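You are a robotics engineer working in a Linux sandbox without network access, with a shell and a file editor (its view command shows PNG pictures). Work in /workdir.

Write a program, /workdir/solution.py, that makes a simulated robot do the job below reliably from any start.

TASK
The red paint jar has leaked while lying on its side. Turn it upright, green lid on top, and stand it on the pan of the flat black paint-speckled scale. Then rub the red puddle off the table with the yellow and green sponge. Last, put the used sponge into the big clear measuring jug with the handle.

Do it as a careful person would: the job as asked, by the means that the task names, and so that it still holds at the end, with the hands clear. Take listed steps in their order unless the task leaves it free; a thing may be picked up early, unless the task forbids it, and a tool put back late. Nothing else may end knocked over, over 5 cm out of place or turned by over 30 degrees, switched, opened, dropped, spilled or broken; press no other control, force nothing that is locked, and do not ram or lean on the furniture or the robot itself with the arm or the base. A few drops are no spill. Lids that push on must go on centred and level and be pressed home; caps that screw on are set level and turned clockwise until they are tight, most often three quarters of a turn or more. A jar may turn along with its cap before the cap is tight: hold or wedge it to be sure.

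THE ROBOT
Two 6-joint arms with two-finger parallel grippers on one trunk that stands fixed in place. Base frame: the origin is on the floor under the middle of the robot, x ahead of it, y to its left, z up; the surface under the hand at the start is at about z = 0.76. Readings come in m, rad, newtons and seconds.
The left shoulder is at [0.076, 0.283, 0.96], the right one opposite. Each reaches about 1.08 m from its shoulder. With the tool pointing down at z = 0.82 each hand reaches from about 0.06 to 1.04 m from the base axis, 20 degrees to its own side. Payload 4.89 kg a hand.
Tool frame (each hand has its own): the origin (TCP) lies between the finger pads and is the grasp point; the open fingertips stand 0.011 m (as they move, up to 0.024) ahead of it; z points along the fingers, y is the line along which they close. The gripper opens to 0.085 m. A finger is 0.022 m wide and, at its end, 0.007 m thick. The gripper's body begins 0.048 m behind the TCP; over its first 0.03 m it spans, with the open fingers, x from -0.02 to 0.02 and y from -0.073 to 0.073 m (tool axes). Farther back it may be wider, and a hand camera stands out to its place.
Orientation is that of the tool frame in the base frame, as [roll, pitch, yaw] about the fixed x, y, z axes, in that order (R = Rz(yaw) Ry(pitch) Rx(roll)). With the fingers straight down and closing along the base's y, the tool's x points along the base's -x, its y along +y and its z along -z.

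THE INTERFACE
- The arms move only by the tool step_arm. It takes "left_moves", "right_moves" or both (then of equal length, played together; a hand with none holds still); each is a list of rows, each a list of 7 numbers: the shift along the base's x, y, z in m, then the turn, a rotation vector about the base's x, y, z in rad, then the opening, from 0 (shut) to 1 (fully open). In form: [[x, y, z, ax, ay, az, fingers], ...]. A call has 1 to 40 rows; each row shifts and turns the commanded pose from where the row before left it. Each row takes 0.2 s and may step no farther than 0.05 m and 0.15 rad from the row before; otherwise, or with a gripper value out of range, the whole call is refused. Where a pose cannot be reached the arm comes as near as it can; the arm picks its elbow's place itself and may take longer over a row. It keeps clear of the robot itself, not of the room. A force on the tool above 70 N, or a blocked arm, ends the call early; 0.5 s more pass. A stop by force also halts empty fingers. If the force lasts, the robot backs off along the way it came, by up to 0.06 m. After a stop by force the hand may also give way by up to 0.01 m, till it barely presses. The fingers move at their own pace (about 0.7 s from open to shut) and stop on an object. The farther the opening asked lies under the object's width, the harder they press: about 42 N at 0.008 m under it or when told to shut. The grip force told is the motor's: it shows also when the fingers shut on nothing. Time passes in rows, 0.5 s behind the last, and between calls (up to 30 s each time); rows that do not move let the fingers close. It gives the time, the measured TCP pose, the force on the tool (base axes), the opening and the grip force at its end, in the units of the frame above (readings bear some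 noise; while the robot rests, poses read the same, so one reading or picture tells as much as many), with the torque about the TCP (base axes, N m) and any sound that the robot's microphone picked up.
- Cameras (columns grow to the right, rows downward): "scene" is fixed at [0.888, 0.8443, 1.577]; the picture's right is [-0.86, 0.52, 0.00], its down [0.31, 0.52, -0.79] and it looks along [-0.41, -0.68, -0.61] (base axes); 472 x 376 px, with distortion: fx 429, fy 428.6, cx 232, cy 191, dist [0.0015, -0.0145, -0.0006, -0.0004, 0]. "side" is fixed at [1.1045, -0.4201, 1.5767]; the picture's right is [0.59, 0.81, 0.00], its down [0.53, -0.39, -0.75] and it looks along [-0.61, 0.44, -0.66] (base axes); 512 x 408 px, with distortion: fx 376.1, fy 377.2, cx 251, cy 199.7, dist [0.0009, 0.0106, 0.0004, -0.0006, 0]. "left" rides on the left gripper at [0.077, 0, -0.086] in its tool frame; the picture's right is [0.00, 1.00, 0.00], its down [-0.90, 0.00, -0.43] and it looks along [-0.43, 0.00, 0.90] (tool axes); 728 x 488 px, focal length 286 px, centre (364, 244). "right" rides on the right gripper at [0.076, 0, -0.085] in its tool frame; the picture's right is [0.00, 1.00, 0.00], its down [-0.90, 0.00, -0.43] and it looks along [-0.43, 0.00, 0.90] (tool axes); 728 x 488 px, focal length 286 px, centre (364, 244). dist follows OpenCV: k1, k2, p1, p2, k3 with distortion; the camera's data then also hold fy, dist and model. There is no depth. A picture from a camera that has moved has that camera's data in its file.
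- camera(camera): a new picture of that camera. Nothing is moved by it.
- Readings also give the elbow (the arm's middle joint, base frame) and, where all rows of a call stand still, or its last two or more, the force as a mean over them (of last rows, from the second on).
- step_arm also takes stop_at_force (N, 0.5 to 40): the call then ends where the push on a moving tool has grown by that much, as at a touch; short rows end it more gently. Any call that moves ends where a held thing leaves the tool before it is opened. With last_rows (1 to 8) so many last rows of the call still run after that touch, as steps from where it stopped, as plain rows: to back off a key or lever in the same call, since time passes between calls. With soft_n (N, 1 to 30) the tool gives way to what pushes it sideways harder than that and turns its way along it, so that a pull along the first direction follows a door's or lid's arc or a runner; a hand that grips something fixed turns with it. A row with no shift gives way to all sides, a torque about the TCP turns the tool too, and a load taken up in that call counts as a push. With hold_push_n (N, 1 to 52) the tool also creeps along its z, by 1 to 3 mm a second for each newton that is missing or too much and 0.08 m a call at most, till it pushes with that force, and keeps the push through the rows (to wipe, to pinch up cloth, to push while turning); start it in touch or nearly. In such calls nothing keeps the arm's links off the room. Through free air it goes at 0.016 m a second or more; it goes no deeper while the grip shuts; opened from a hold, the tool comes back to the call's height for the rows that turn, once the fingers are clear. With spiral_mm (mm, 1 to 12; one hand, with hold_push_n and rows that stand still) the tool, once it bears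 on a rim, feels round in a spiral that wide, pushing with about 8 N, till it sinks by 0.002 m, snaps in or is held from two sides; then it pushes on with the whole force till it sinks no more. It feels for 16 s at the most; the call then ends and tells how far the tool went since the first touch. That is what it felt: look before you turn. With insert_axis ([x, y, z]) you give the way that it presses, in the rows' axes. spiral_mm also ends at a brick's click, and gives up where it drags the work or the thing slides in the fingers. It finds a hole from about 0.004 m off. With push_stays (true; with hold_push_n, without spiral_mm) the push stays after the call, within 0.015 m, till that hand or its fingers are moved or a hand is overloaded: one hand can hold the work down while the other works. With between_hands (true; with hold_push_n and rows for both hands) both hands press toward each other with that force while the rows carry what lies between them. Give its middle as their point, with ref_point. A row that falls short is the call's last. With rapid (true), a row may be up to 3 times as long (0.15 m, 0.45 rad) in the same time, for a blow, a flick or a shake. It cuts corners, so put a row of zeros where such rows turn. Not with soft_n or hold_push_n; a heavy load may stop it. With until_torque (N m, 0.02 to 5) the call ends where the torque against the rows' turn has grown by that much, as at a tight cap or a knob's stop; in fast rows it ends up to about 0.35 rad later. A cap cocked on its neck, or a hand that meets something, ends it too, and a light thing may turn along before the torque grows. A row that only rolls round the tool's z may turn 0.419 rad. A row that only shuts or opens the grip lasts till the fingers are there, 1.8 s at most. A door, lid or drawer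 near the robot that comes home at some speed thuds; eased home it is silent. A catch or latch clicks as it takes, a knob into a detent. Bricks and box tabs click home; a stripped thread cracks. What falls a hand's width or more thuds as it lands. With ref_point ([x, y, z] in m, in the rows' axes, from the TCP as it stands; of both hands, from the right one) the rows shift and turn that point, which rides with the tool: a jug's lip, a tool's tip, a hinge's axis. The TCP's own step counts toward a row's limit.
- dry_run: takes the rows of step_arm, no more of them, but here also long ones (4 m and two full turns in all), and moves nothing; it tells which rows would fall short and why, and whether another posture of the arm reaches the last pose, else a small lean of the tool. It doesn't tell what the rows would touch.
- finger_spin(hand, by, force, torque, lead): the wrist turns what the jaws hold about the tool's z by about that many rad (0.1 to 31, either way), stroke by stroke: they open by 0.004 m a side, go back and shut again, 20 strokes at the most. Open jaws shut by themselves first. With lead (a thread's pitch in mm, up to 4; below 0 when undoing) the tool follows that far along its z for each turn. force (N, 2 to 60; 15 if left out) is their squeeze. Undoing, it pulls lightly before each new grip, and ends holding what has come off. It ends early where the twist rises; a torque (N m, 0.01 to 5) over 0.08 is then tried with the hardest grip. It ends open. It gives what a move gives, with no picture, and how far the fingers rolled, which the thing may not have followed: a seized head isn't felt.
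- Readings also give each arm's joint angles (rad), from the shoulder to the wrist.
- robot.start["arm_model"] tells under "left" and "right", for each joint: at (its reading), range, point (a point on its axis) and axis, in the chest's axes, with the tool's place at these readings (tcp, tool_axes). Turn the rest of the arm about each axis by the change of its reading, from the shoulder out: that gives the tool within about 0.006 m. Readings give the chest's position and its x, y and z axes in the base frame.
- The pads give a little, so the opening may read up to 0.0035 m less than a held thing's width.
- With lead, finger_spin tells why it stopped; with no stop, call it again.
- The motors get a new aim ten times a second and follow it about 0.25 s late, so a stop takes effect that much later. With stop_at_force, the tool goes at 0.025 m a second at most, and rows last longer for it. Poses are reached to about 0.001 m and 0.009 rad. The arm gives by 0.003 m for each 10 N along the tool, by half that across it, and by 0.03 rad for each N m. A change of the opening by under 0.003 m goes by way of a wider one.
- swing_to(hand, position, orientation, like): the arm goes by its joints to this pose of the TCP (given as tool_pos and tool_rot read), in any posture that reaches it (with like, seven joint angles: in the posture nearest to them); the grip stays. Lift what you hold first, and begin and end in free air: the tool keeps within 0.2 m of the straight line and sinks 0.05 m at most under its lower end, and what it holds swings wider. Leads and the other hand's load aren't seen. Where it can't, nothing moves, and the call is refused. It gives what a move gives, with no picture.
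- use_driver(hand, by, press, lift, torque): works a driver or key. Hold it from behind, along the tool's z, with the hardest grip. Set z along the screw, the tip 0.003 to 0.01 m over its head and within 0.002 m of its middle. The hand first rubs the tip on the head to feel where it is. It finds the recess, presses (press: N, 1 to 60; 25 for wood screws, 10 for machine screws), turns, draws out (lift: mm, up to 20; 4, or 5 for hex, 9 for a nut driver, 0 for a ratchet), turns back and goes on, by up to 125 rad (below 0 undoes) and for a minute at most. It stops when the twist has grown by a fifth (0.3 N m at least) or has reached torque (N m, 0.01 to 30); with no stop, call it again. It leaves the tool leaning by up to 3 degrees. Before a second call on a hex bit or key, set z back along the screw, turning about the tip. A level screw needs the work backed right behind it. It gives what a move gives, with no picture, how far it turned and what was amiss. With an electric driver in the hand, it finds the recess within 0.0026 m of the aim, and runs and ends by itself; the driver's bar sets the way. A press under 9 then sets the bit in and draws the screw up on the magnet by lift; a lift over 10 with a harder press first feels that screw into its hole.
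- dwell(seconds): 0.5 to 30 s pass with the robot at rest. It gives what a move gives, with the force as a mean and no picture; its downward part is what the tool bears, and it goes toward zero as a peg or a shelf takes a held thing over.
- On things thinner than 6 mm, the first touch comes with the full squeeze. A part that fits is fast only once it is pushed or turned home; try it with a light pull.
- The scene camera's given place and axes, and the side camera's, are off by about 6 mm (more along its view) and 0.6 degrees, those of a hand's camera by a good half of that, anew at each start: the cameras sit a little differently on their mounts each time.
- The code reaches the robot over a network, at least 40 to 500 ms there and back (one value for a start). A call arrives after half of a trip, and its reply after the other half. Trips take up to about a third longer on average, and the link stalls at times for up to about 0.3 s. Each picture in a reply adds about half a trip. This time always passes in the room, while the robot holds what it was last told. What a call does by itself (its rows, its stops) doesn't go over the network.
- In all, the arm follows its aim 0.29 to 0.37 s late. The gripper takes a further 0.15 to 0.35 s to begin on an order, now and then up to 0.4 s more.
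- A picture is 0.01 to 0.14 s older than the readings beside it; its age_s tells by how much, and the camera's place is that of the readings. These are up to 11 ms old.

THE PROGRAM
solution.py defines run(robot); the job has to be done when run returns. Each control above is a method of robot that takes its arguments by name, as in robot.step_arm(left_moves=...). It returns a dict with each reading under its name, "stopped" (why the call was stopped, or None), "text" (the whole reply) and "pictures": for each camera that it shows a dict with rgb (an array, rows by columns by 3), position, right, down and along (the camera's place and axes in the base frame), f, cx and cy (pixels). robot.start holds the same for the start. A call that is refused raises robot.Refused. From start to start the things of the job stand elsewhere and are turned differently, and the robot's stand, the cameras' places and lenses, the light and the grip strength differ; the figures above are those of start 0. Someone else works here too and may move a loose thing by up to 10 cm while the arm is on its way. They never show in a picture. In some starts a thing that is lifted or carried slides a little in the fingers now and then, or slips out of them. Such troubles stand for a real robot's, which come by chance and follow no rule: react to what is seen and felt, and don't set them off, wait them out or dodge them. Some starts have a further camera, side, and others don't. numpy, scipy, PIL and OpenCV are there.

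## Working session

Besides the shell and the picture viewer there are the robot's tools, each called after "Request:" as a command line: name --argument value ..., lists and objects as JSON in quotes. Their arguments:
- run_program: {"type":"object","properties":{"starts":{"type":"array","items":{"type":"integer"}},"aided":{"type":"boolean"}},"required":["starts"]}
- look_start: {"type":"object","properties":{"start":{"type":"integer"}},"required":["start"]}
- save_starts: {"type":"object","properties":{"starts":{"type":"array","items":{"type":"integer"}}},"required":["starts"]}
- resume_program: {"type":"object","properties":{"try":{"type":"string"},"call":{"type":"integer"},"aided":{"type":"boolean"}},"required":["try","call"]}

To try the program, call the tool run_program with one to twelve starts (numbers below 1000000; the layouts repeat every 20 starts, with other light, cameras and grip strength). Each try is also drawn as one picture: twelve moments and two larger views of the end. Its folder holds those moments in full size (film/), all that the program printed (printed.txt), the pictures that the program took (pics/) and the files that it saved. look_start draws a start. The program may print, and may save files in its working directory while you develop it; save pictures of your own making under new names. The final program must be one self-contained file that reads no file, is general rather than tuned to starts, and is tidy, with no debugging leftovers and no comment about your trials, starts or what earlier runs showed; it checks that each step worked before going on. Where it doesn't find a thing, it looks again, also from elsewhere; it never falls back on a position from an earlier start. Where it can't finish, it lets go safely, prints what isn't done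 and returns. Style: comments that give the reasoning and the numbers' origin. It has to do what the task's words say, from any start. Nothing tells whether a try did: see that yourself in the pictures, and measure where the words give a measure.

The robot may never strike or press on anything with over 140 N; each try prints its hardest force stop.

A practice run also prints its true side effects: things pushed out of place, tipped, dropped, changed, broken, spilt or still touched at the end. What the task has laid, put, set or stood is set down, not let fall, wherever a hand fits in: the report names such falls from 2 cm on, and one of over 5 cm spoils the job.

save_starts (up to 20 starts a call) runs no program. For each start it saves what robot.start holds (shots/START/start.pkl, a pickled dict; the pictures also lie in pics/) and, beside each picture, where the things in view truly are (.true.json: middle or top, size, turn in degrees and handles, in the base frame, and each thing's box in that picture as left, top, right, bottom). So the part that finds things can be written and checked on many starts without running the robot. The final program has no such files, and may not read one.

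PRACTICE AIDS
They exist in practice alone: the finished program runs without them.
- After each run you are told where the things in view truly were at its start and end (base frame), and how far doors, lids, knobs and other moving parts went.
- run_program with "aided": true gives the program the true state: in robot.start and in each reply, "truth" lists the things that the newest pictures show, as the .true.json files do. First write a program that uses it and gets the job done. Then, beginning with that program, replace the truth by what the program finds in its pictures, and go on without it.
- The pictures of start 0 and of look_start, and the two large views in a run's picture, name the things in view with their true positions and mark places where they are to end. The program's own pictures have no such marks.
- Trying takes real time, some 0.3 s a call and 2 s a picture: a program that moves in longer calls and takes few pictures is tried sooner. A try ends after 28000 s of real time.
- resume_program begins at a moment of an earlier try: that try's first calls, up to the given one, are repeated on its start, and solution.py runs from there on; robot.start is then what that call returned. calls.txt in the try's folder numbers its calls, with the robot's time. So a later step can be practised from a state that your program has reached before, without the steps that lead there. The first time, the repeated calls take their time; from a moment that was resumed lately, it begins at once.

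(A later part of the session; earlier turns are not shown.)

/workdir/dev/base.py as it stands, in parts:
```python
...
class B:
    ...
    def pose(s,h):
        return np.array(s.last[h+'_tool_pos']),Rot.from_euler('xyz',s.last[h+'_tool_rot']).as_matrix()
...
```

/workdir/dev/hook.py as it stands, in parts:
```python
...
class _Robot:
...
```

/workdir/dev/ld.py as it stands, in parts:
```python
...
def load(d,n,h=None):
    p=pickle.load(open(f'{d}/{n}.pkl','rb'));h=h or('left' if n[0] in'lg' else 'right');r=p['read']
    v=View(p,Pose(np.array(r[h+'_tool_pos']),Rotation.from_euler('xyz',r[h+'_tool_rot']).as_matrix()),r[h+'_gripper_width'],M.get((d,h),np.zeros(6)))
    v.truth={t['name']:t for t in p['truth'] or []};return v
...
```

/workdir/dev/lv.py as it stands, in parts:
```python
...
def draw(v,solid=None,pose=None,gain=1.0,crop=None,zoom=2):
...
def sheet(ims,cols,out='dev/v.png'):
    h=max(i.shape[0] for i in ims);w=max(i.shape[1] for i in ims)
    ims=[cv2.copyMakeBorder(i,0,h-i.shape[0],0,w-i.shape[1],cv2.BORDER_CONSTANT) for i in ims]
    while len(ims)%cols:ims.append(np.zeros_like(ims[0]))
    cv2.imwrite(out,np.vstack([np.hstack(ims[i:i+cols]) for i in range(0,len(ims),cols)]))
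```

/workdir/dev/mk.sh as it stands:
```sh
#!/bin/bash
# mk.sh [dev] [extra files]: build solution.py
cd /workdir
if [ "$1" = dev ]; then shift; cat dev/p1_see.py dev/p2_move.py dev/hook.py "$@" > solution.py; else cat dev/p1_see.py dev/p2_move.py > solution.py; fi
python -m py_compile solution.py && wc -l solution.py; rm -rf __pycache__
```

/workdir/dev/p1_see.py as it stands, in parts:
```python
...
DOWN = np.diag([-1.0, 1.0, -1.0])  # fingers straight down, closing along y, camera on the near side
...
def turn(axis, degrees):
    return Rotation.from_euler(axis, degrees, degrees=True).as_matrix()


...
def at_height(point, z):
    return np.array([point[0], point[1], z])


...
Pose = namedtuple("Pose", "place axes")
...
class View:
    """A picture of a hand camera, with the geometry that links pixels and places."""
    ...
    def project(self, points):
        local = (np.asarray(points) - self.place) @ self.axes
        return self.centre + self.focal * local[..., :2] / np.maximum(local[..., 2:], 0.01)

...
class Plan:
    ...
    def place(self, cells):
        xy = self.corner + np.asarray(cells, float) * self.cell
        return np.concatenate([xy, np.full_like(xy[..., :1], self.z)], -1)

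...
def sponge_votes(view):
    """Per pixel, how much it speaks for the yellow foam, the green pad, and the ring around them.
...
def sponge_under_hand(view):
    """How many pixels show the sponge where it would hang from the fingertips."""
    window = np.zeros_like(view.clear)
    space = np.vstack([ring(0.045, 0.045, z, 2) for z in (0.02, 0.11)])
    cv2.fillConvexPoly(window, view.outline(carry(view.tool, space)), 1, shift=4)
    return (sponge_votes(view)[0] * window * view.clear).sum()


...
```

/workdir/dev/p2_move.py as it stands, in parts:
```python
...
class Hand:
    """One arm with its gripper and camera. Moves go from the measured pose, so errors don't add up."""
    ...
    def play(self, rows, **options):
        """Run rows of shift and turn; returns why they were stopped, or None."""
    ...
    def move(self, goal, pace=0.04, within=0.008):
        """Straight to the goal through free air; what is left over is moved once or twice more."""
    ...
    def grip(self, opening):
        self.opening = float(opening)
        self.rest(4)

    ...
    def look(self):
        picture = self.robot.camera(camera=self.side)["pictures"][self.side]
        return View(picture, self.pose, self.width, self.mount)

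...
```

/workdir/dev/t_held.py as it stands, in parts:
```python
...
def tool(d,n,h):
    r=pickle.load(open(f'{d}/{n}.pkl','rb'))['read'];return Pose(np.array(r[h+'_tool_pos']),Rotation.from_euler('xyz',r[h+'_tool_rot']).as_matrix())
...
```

```bash
cd /workdir; cat > dev/lp.py <<'E'
# views from a clean run's pics
from lv import *
import json
def lp(d,n,width=0.085,mount=None):
    f=glob.glob(f'{d}/pics/{int(n):03d}_[lr]*.png')[0]; p=json.load(open(f[:-3]+'json')); p['rgb']=cv2.imread(f)[...,::-1]
    A=Rotation.from_matrix(np.array([p['right'],p['down'],p['along']]).T).as_matrix()
    C=Rotation.from_matrix(np.array([[0,1,0],[-.9,0,-.43],[-.43,0,.9]]).T).as_matrix()
    R=A@C.T
    return View(p,Pose(np.array(p['position'])-R@[0.0765,0,-0.0855],R),width,np.zeros(6) if mount is None else mount)
E
python - <<'E'
import sys; sys.path.insert(0,'dev')
from lp import *
d='runs/021_start1101'; c=np.array([0.523,-0.152,0.776]); ims=[]
for n in (120,123,129,137,140):
    v=lp(d,n); ims.append(draw(v,zoom=1,crop=(c,150))); p=np.int32(v.project(c+0.016*Z)); print(n,v.rgb[p[1]-6:p[1]+6,p[0]-6:p[0]+6].reshape(-1,3).mean(0),v.blush[p[1],p[0]],np.median((v.r-v.g)[v.sunlit]))
for n in (120,123,129,137,140):
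    v=lp(d,n); s,(a,b,_)=sponge_votes(v); v.rgb=np.uint8(np.dstack([np.clip(a,0,1)*255,np.clip(b,0,1)*255,v.white*120])); ims.append(draw(v,zoom=1,crop=(c,150)))
d='runs/021_start1303'
for n in (172,185,187,195,208):
    v=lp(d,n,0.022); ims.append(cv2.resize(draw(v,zoom=1,gain=1.5)[:,120:608],(300,300)))
sheet(ims,5)
E
sed -n 170,212p runs/021_start1303/calls.txt | tr '\n' ';'
```

```text
120 [228.576 254.701 213.271] -25.11111 9.0
123 [222.271 254.389 207.597] -31.88889 12.0
129 [254.562 254.625 250.396] 0.44444445 0.0
137 [254.521 254.66  240.292] -0.5555556 0.0
140 [254.639 254.701 241.465] 0.33333334 0.0
170 317.0 s step_arm;171 319.5 s step_arm;172 321.4 s step_arm;173 327.7 s step_arm;174 327.8 s camera;175 329.6 s step_arm;176 329.7 s camera;177 332.3 s step_arm;178 334.2 s step_arm;179 334.3 s dry_run;180 336.0 s step_arm;181 336.1 s camera;182 336.3 s dry_run;183 338.2 s step_arm;184 338.3 s camera;185 338.6 s dry_run;186 340.1 s step_arm;187 340.2 s camera;188 340.4 s dry_run;189 342.5 s step_arm;190 342.6 s dry_run;191 343.9 s step_arm;192 348.0 s step_arm;193 348.1 s camera;194 348.3 s dry_run;195 350.2 s step_arm;196 350.3 s camera;197 350.9 s dry_run;198 352.2 s step_arm;199 352.3 s camera;200 352.5 s dry_run;201 354.2 s step_arm;202 354.3 s camera;203 355.1 s dry_run;204 358.4 s step_arm;
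```

View /workdir/dev/v.png

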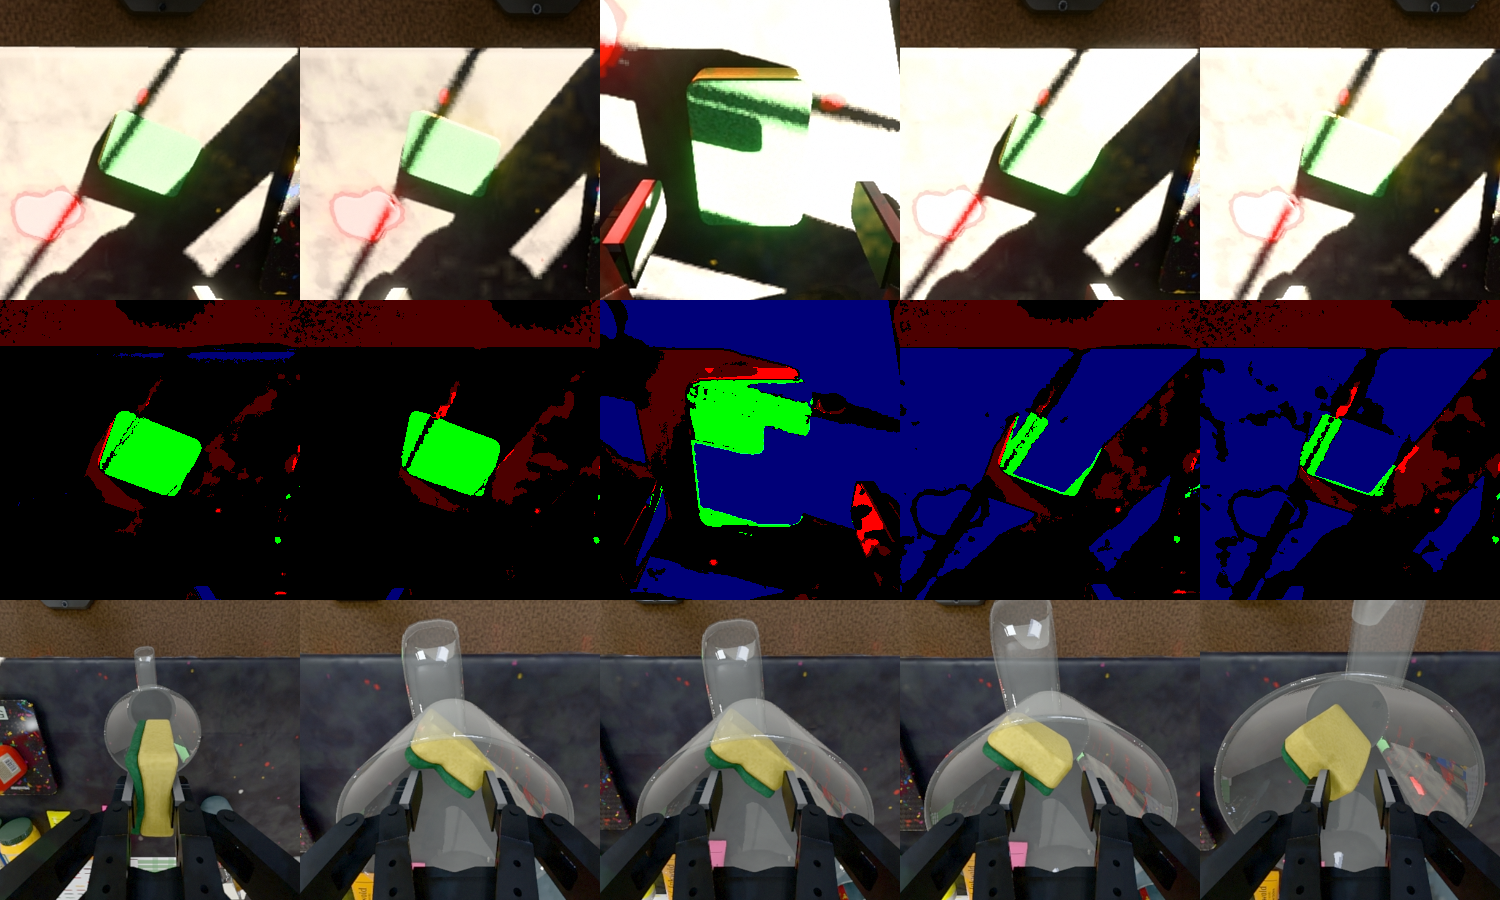

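```bash
cd /workdir; python - <<'E'
import sys; sys.path.insert(0,'dev')
from lp import *
d='runs/021_start1303'; ims=[]
for n in (177,179,185,187,193,195,200,203,208,210):
    v=lp(d,n,0.053); im=cv2.resize(draw(v,zoom=1,gain=1.3)[:,120:608],(360,360)); cv2.putText(im,f'{n} z={v.tool.place[2]:.3f} {sponge_under_hand(v)}',(2,16),0,.55,(255,0,255),1); ims.append(im)
sheet(ims,5)
d='runs/021_start1101'
for f in sorted(glob.glob(d+'/pics/*right.png')):
    n=int(f.split('/')[-1][:3]); v=lp(d,n); g=v.rgb.mean(2); print(n,v.tool.place.round(2),'mean',g.mean().round(),'med',np.median(g).round(),'white',(g>250).mean().round(2),'finger',g[440:480,330:400].mean().round(1))
E
sed -n 140,172p runs/021_start1303/calls.txt | tr '\n' ';'
```

```text
0 [0.5  0.25 1.22] mean 69.0 med 40.0 white 0.0 finger 22.0
18 [ 0.64 -0.06  1.04] mean 72.0 med 35.0 white 0.02 finger 12.6
21 [ 0.7  -0.07  1.05] mean 76.0 med 39.0 white 0.0 finger 5.7
23 [0.63 0.   1.06] mean 92.0 med 52.0 white 0.08 finger 11.3
26 [ 0.61 -0.15  1.12] mean 83.0 med 44.0 white 0.01 finger 13.1
30 [ 0.89 -0.15  1.  ] mean 96.0 med 52.0 white 0.02 finger 24.8
35 [ 0.82 -0.03  1.01] mean 98.0 med 70.0 white 0.07 finger 12.7
52 [ 0.83 -0.09  0.87] mean 73.0 med 40.0 white 0.0 finger 13.2
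69 [ 0.83 -0.13  0.87] mean 82.0 med 43.0 white 0.0 finger 15.3
81 [ 0.73 -0.16  0.86] mean 85.0 med 45.0 white 0.12 finger 77.9
86 [0.62 0.09 0.87] mean 63.0 med 50.0 white 0.03 finger 13.8
100 [0.65 0.04 1.01] mean 82.0 med 33.0 white 0.02 finger 10.1
103 [0.65 0.16 1.01] mean 57.0 med 25.0 white 0.0 finger 9.0
106 [0.63 0.16 1.01] mean 68.0 med 31.0 white 0.05 finger 11.8
110 [0.63 0.04 1.01] mean 84.0 med 35.0 white 0.02 finger 9.9
113 [ 0.64 -0.2   1.01] mean 101.0 med 53.0 white 0.1 finger 16.5
116 [ 0.64 -0.33  1.  ] mean 103.0 med 53.0 white 0.16 finger 9.9
120 [ 0.56 -0.21  1.  ] mean 107.0 med 53.0 white 0.02 finger 101.8
123 [ 0.56 -0.09  1.01] mean 102.0 med 47.0 white 0.01 finger 237.7
129 [ 0.52 -0.15  0.83] mean 102.0 med 46.0 white 0.23 finger 22.5
137 [ 0.55 -0.21  1.01] mean 116.0 med 61.0 white 0.22 finger 170.6
140 [ 0.55 -0.09  1.  ] mean 114.0 med 56.0 white 0.23 finger 253.2
143 [ 0.55 -0.11  1.01] mean 108.0 med 51.0 white 0.05 finger 247.5
146 [0.55 0.01 1.  ] mean 94.0 med 40.0 white 0.01 finger 244.8
150 [ 0.55 -0.09  1.01] mean 110.0 med 52.0 white 0.14 finger 250.2
153 [ 0.55 -0.21  1.01] mean 114.0 med 58.0 white 0.15 finger 98.3
156 [ 0.55 -0.22  1.01] mean 117.0 med 62.0 white 0.25 finger 238.2
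159 [ 0.55 -0.34  1.  ] mean 99.0 med 49.0 white 0.02 finger 70.8
163 [ 0.56 -0.21  1.01] mean 113.0 med 58.0 white 0.12 finger 96.3
166 [ 0.55 -0.09  1.01] mean 114.0 med 56.0 white 0.22 finger 252.4
169 [ 0.79 -0.11  1.01] mean 99.0 med 51.0 white 0.11 finger 12.6
173 [0.79 0.01 1.  ] mean 79.0 med 32.0 white 0.0 finger 15.3
176 [ 0.79 -0.22  1.01] mean 96.0 med 48.0 white 0.01 finger 15.0
179 [ 0.79 -0.34  1.  ] mean 105.0 med 55.0 white 0.17 finger 15.5
182 [0.55 0.12 1.01] mean 73.0 med 35.0 white 0.07 finger 9.0
186 [0.55 0.24 1.01] mean 66.0 med 38.0 white 0.06 finger 17.8
191 [0.65 0.24 1.  ] mean 69.0 med 43.0 white 0.0 finger 2.6
195 [0.72 0.12 1.01] mean 72.0 med 38.0 white 0.04 finger 10.2
140 253.1 s step_arm;141 254.4 s step_arm;142 254.5 s camera;143 255.9 s step_arm;144 262.6 s step_arm;145 268.9 s step_arm;146 269.0 s camera;147 271.0 s step_arm;148 271.1 s camera;149 273.1 s step_arm;150 275.6 s step_arm;151 277.5 s step_arm;152 283.8 s step_arm;153 283.9 s camera;154 285.7 s step_arm;155 285.8 s camera;156 287.8 s step_arm;157 290.3 s step_arm;158 292.0 s step_arm;159 298.3 s step_arm;160 298.4 s camera;161 300.4 s step_arm;162 300.5 s camera;163 302.3 s step_arm;164 304.8 s step_arm;165 306.7 s step_arm;166 313.0 s step_arm;167 313.1 s camera;168 315.1 s step_arm;169 315.2 s camera;170 317.0 s step_arm;171 319.5 s step_arm;172 321.4 s step_arm;
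```

View /workdir/dev/v.png

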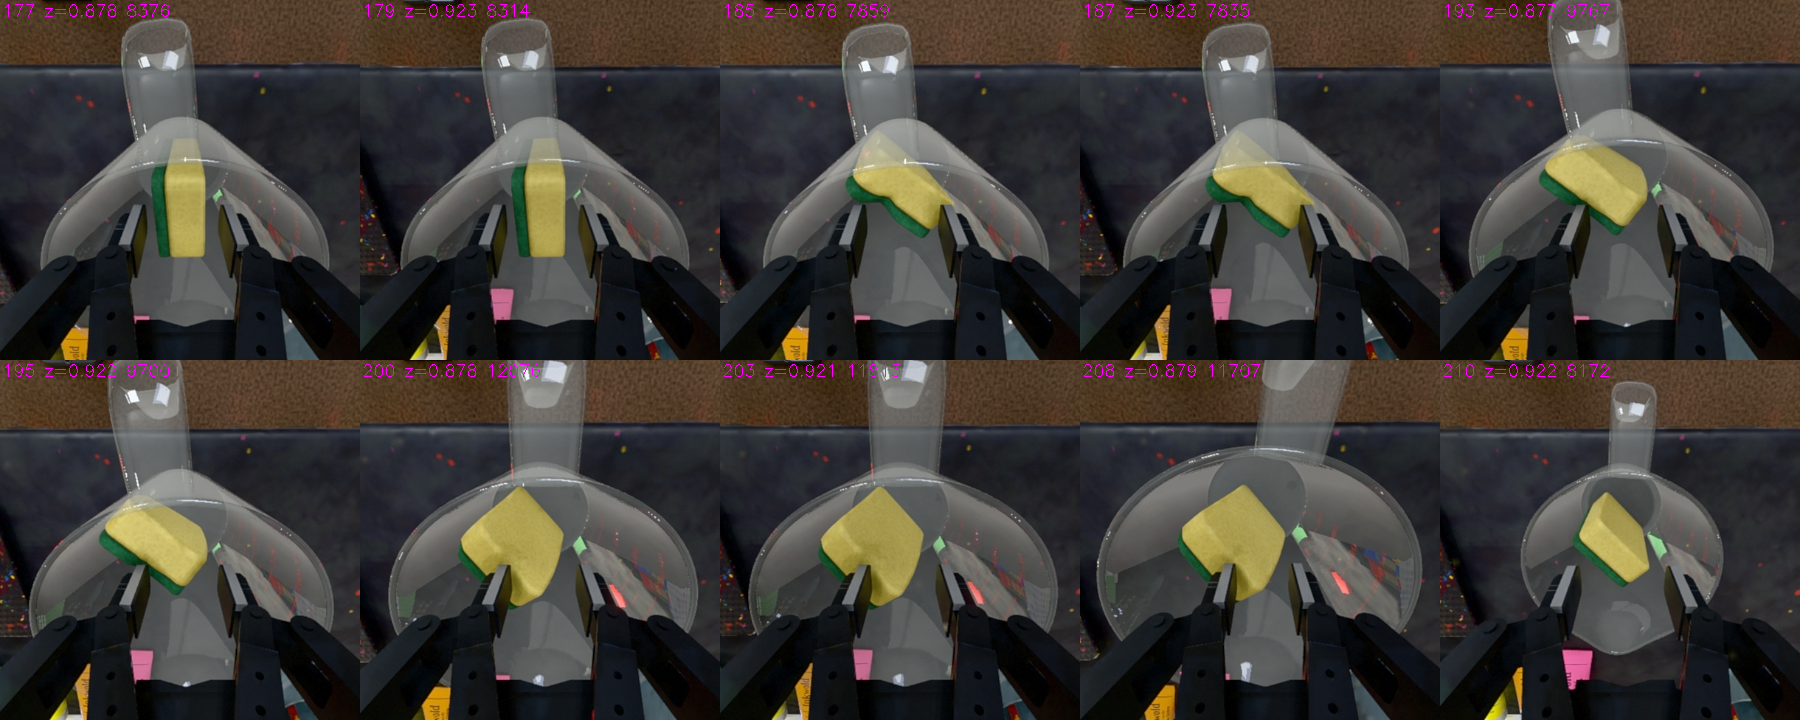

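```bash
cd /workdir; python - <<'E'
import sys,re; sys.path.insert(0,'dev')
from lp import *
J={1000:(0.524,0.498,-166),1202:(0.509,0.233,-172),1303:(0.55,0.405,-174),1404:(0.582,0.372,38),1505:(0.655,0.361,-90),1606:(0.525,0.422,-81),1707:(0.577,0.33,115),1808:(0.61,0.321,-67),1909:(0.696,0.448,-3),2010:(0.596,0.375,137),2111:(0.482,0.433,-90)}
ims=[]
for s,(x,y,a) in J.items():
    d=f'runs/021_start{s}'; c=np.array([x,y,0])-0.0145*turn('z',a)[:,0]
    vs=[lp(d,f.split('/')[-1][:3],0.053) for f in sorted(glob.glob(d+'/pics/*left.png'))]
    i=[i for i,v in enumerate(vs) if v.tool.place[2]<0.89 and v.tool.place[1]>0.2][0]
    print(s,(vs[i].tool.place-c).round(4),sponge_under_hand(vs[i]),round(sponge_under_hand(vs[i+1])/sponge_under_hand(vs[i]),2))
    im=cv2.resize(draw(vs[i],zoom=1,gain=1.5)[100:,100:628],(440,323)); cv2.putText(im,str(s),(2,16),0,.55,(255,0,255),1); ims.append(im)
sheet(ims,4)
E
python - <<'E'
import pickle
p=pickle.load(open('/workdir/runs/019_start49/v001l.pkl','rb'))
print([t for t in p['truth'] if 'jug' in t['name']])
E
```

```text
1000 [ 0.    -0.002  0.883] 9362 0.64
1202 [-0.   -0.    0.88] 9850 0.66
1303 [-0.003 -0.     0.878] 8376 0.99
1404 [-0.001  0.     0.88 ] 8567 0.69
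1505 [-0.001  0.     0.879] 9345 0.67
1606 [0.001 0.002 0.879] 8790 0.67
1707 [-0.002  0.002  0.879] 9150 0.68
1808 [-0.002 -0.     0.881] 9557 0.64
1909 [ 0.   -0.    0.88] 10064 0.62
2010 [0.001 0.002 0.879] 9000 0.65
2111 [-0.002  0.001  0.879] 8112 0.67
[{'name': 'measuring jug', 'centre': [0.696, 0.447, 0.832], 'size': [0.173, 0.12, 0.145], 'yaw': -3.0, 'tilt': 0, 'foot_top_z': [0.76, 0.905], 'handles': [[0.776, 0.444, 0.84]]}]
```

View /workdir/dev/v.png

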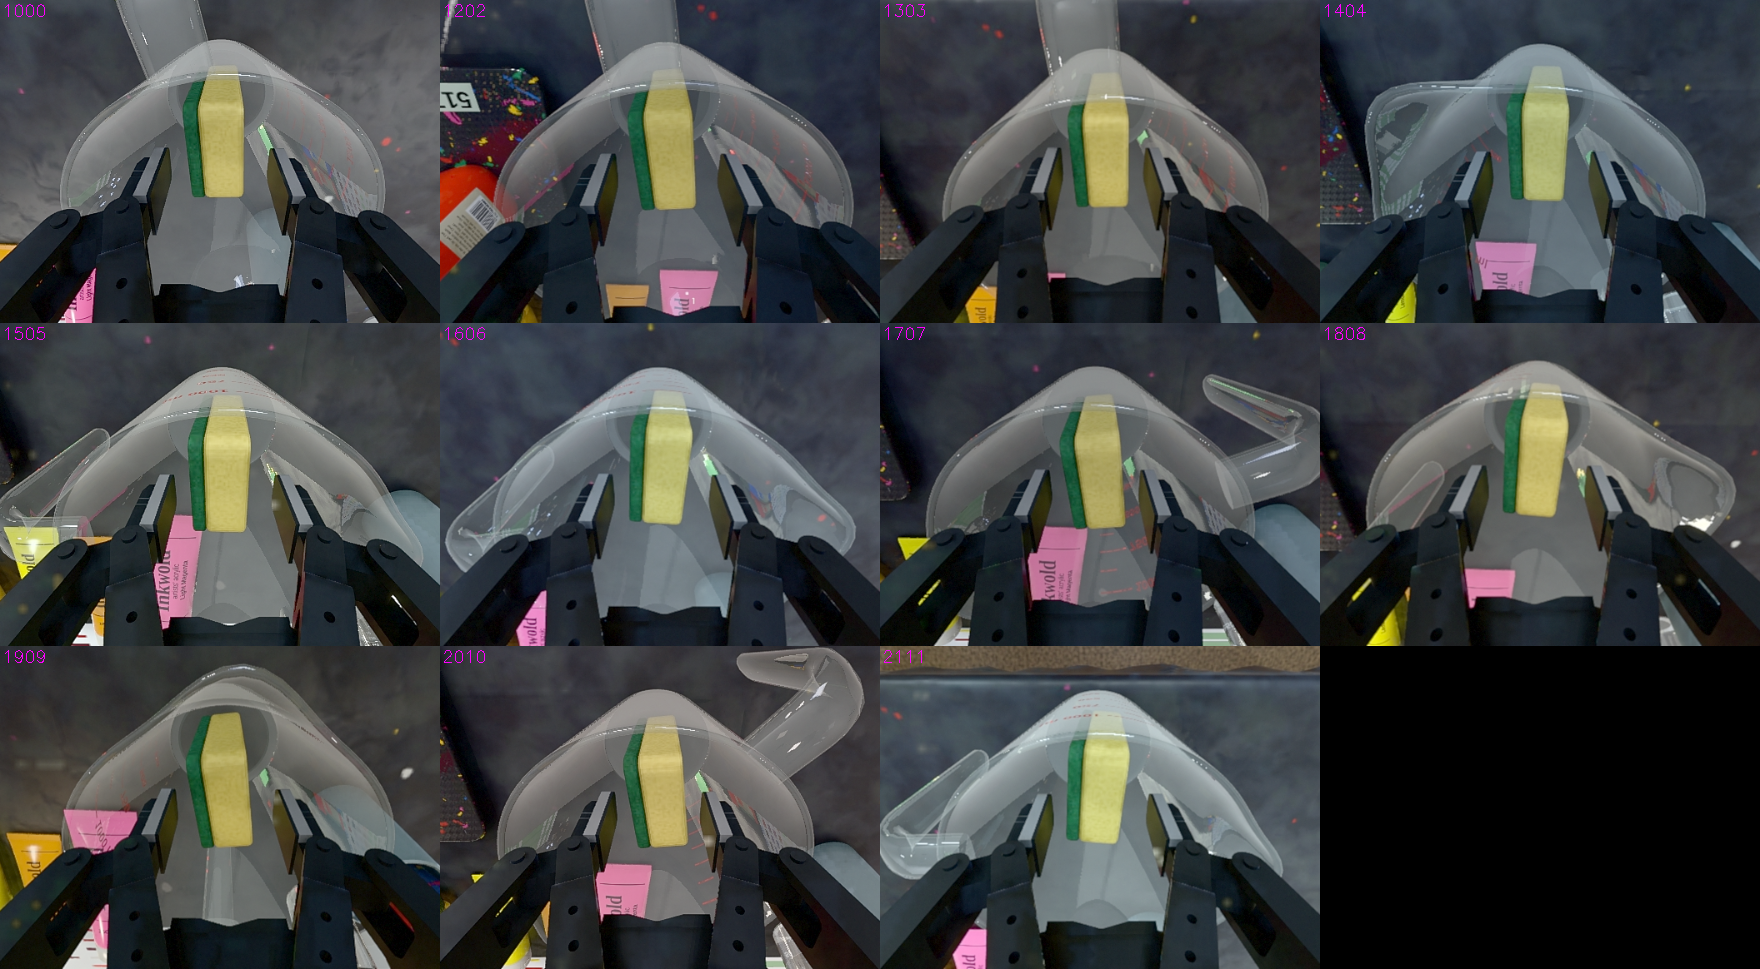

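```bash
cd /workdir; cat > dev/x_jug2.py <<'E'

def _J(h):
    h.look(); return [t for t in _S["reply"]["truth"] if t["name"] == "measuring jug"][0]["centre"]
def run(robot):
    r = _Robot(robot); h = Hand(r, "left"); h.opening = 0.24; low = h.pose
    def to(z): h.move(Pose(at_height(low.place, z), DOWN), 0.004, within=0.0007)
    to(0.885); h.grip(0.55)
    for z, os in ((0.886, (0.62, 0.7, 0.78)), (0.882, (0.58, 0.64, 0.7)), (0.878, (0.52, 0.58, 0.64)), (0.874, (0.46, 0.52, 0.58))):
        for o in os:
            h.grip(0.44); to(z); t = _S["t"]; h.grip(o); t = _S["t"] - t; zz = h.pose.place[2]; w, q, f = h.width, h.squeeze, h.force
            h.play([np.r_[0.002 * Z, 0, 0, 0]] * 3 + [np.zeros(6)] * 3); j = _J(h)
            print(round(zz, 4), o, "w", w, q, "t", round(t, 1), f, "lifted F", h.force, "jug", j)
            if j[2] > 0.8335:
                to(z); break
    h.grip(0.44); to(0.95)
E
bash dev/mk.sh dev dev/x_jug2.py
```

```text
1342 solution.py
```

Request:
resume_program --try "015_start49" --call 140 --aided true

```text
start 49: the program ran to its end; ended at 371 s after 76 calls; force stops 0; side effects: sponge is still touched; picture: runs/022_start49/film.png
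truly, at the start (base frame, m): red paint jar middle [0.863, -0.089, 0.796], turned 90.0 degrees; paint scale pan top [0.618, 0.1, 0.778], turned -90.0 degrees; sponge middle [0.52, -0.07, 0.776]; measuring jug middle [0.696, 0.447, 0.832], turned -3.0 degrees; paint scale tare button middle [0.514, 0.045, 0.779], slid to -0.0 (shut 0.0, open 0.002)
truly, at the end (base frame, m): red paint jar middle [0.62, 0.099, 0.841], turned 20.0 degrees; paint scale pan top [0.618, 0.1, 0.778], turned -90.0 degrees; sponge middle [0.665, 0.443, 0.878]; measuring jug middle [0.696, 0.449, 0.832], turned -3.0 degrees; narrow flat brush middle [0.746, 0.548, 0.865], turned -40.0 degrees; detail brush middle [0.794, 0.565, 0.865], turned 80.0 degrees; wide flat brush middle [0.755, 0.597, 0.865], turned -160.0 degrees; brush pot middle [0.765, 0.57, 0.807], turned 90.0 degrees; magenta paint tube middle [0.852, 0.315, 0.777], turned -92.0 degrees; brush water pot middle [0.9, 0.565, 0.807], turned 90.0 degrees; paint scale tare button middle [0.514, 0.045, 0.779], slid to -0.0 (shut 0.0, open 0.002); paint jar lid middle [0.809, -0.011, 0.796], turned 90.0 degrees; paint jar lid middle [0.62, 0.099, 0.896], turned 20.0 degrees; ochre paint tube middle [0.866, 0.233, 0.773], turned -92.0 degrees; magenta tube lid middle [0.95, 0.311, 0.79], turned to 0.0 degrees (shut 0.0, open 150.0); masking tape strip middle [0.989, 0.474, 0.761], turned 90.0 degrees
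truly, parts that move: paint scale tare button slides from 0 (shut) to 2 (open) mm: -0 at the start, -0 to -0 on the way, -0 at the end; magenta tube lid turns from 0 (shut) to 150 (open) degrees: 0 at the start, 0 to 0 on the way, 0 at the end
0.8863 0.62 w 0.0533 0.1 t 2.1 [-0.11  0.02 -0.11] lifted F [ 0.23  0.11 -0.09] jug [0.696, 0.447, 0.832]
0.8864 0.7 w 0.0601 0.1 t 2.1 [ 0.02 -0.14 -0.02] lifted F [ 0.14  0.1  -0.01] jug [0.696, 0.447, 0.832]
0.8856 0.78 w 0.0658 0.0 t 2.0 [-0.07 -0.02  0.12] lifted F [0.19 0.   0.1 ] jug [0.696, 0.447, 0.832]
0.8816 0.58 w 0.0494 0.1 t 1.9 [-0.03  0.08 -0.12] lifted F [-0.09  0.05 -0.04] jug [0.696, 0.447, 0.832]
0.8819 0.64 w 0.0541 0.1 t 1.9 [ 0.07  0.06 -0.09] lifted F [-0.14 -0.11 -0.07] jug [0.696, 0.447, 0.832]
0.8824 0.7 w 0.0599 0.0 t 1.9 [ 0.   -0.18  0.06] lifted F [-0.11  0.05 -0.23] jug [0.696, 0.447, 0.832]
0.8788 0.52 w 0.0438 0.1 t 1.9 [-0.17 -0.59  0.01] lifted F [-0.08 -0.14  0.09] jug [0.696, 0.448, 0.832]
0.8779 0.58 w 0.0465 0.1 t 2.1 [-0.22 -0.22  0.26] lifted F [-0.16 -0.12 -1.73] jug [0.696, 0.448, 0.838]
0.8737 0.46 w 0.0398 0.5 t 2.1 [-0.4  -0.14  0.96] lifted F [-0.38 -0.06  0.54] jug [0.696, 0.448, 0.832]
0.874 0.52 w 0.0436 0.2 t 1.9 [-0.1  -0.6   0.67] lifted F [-0.3  -0.28  0.06] jug [0.696, 0.449, 0.832]
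0.8741 0.58 w 0.0441 0.1 t 6.3 [-0.14  0.21  0.54] lifted F [-0.11 -0.02 -1.8 ] jug [0.696, 0.448, 0.837]
```

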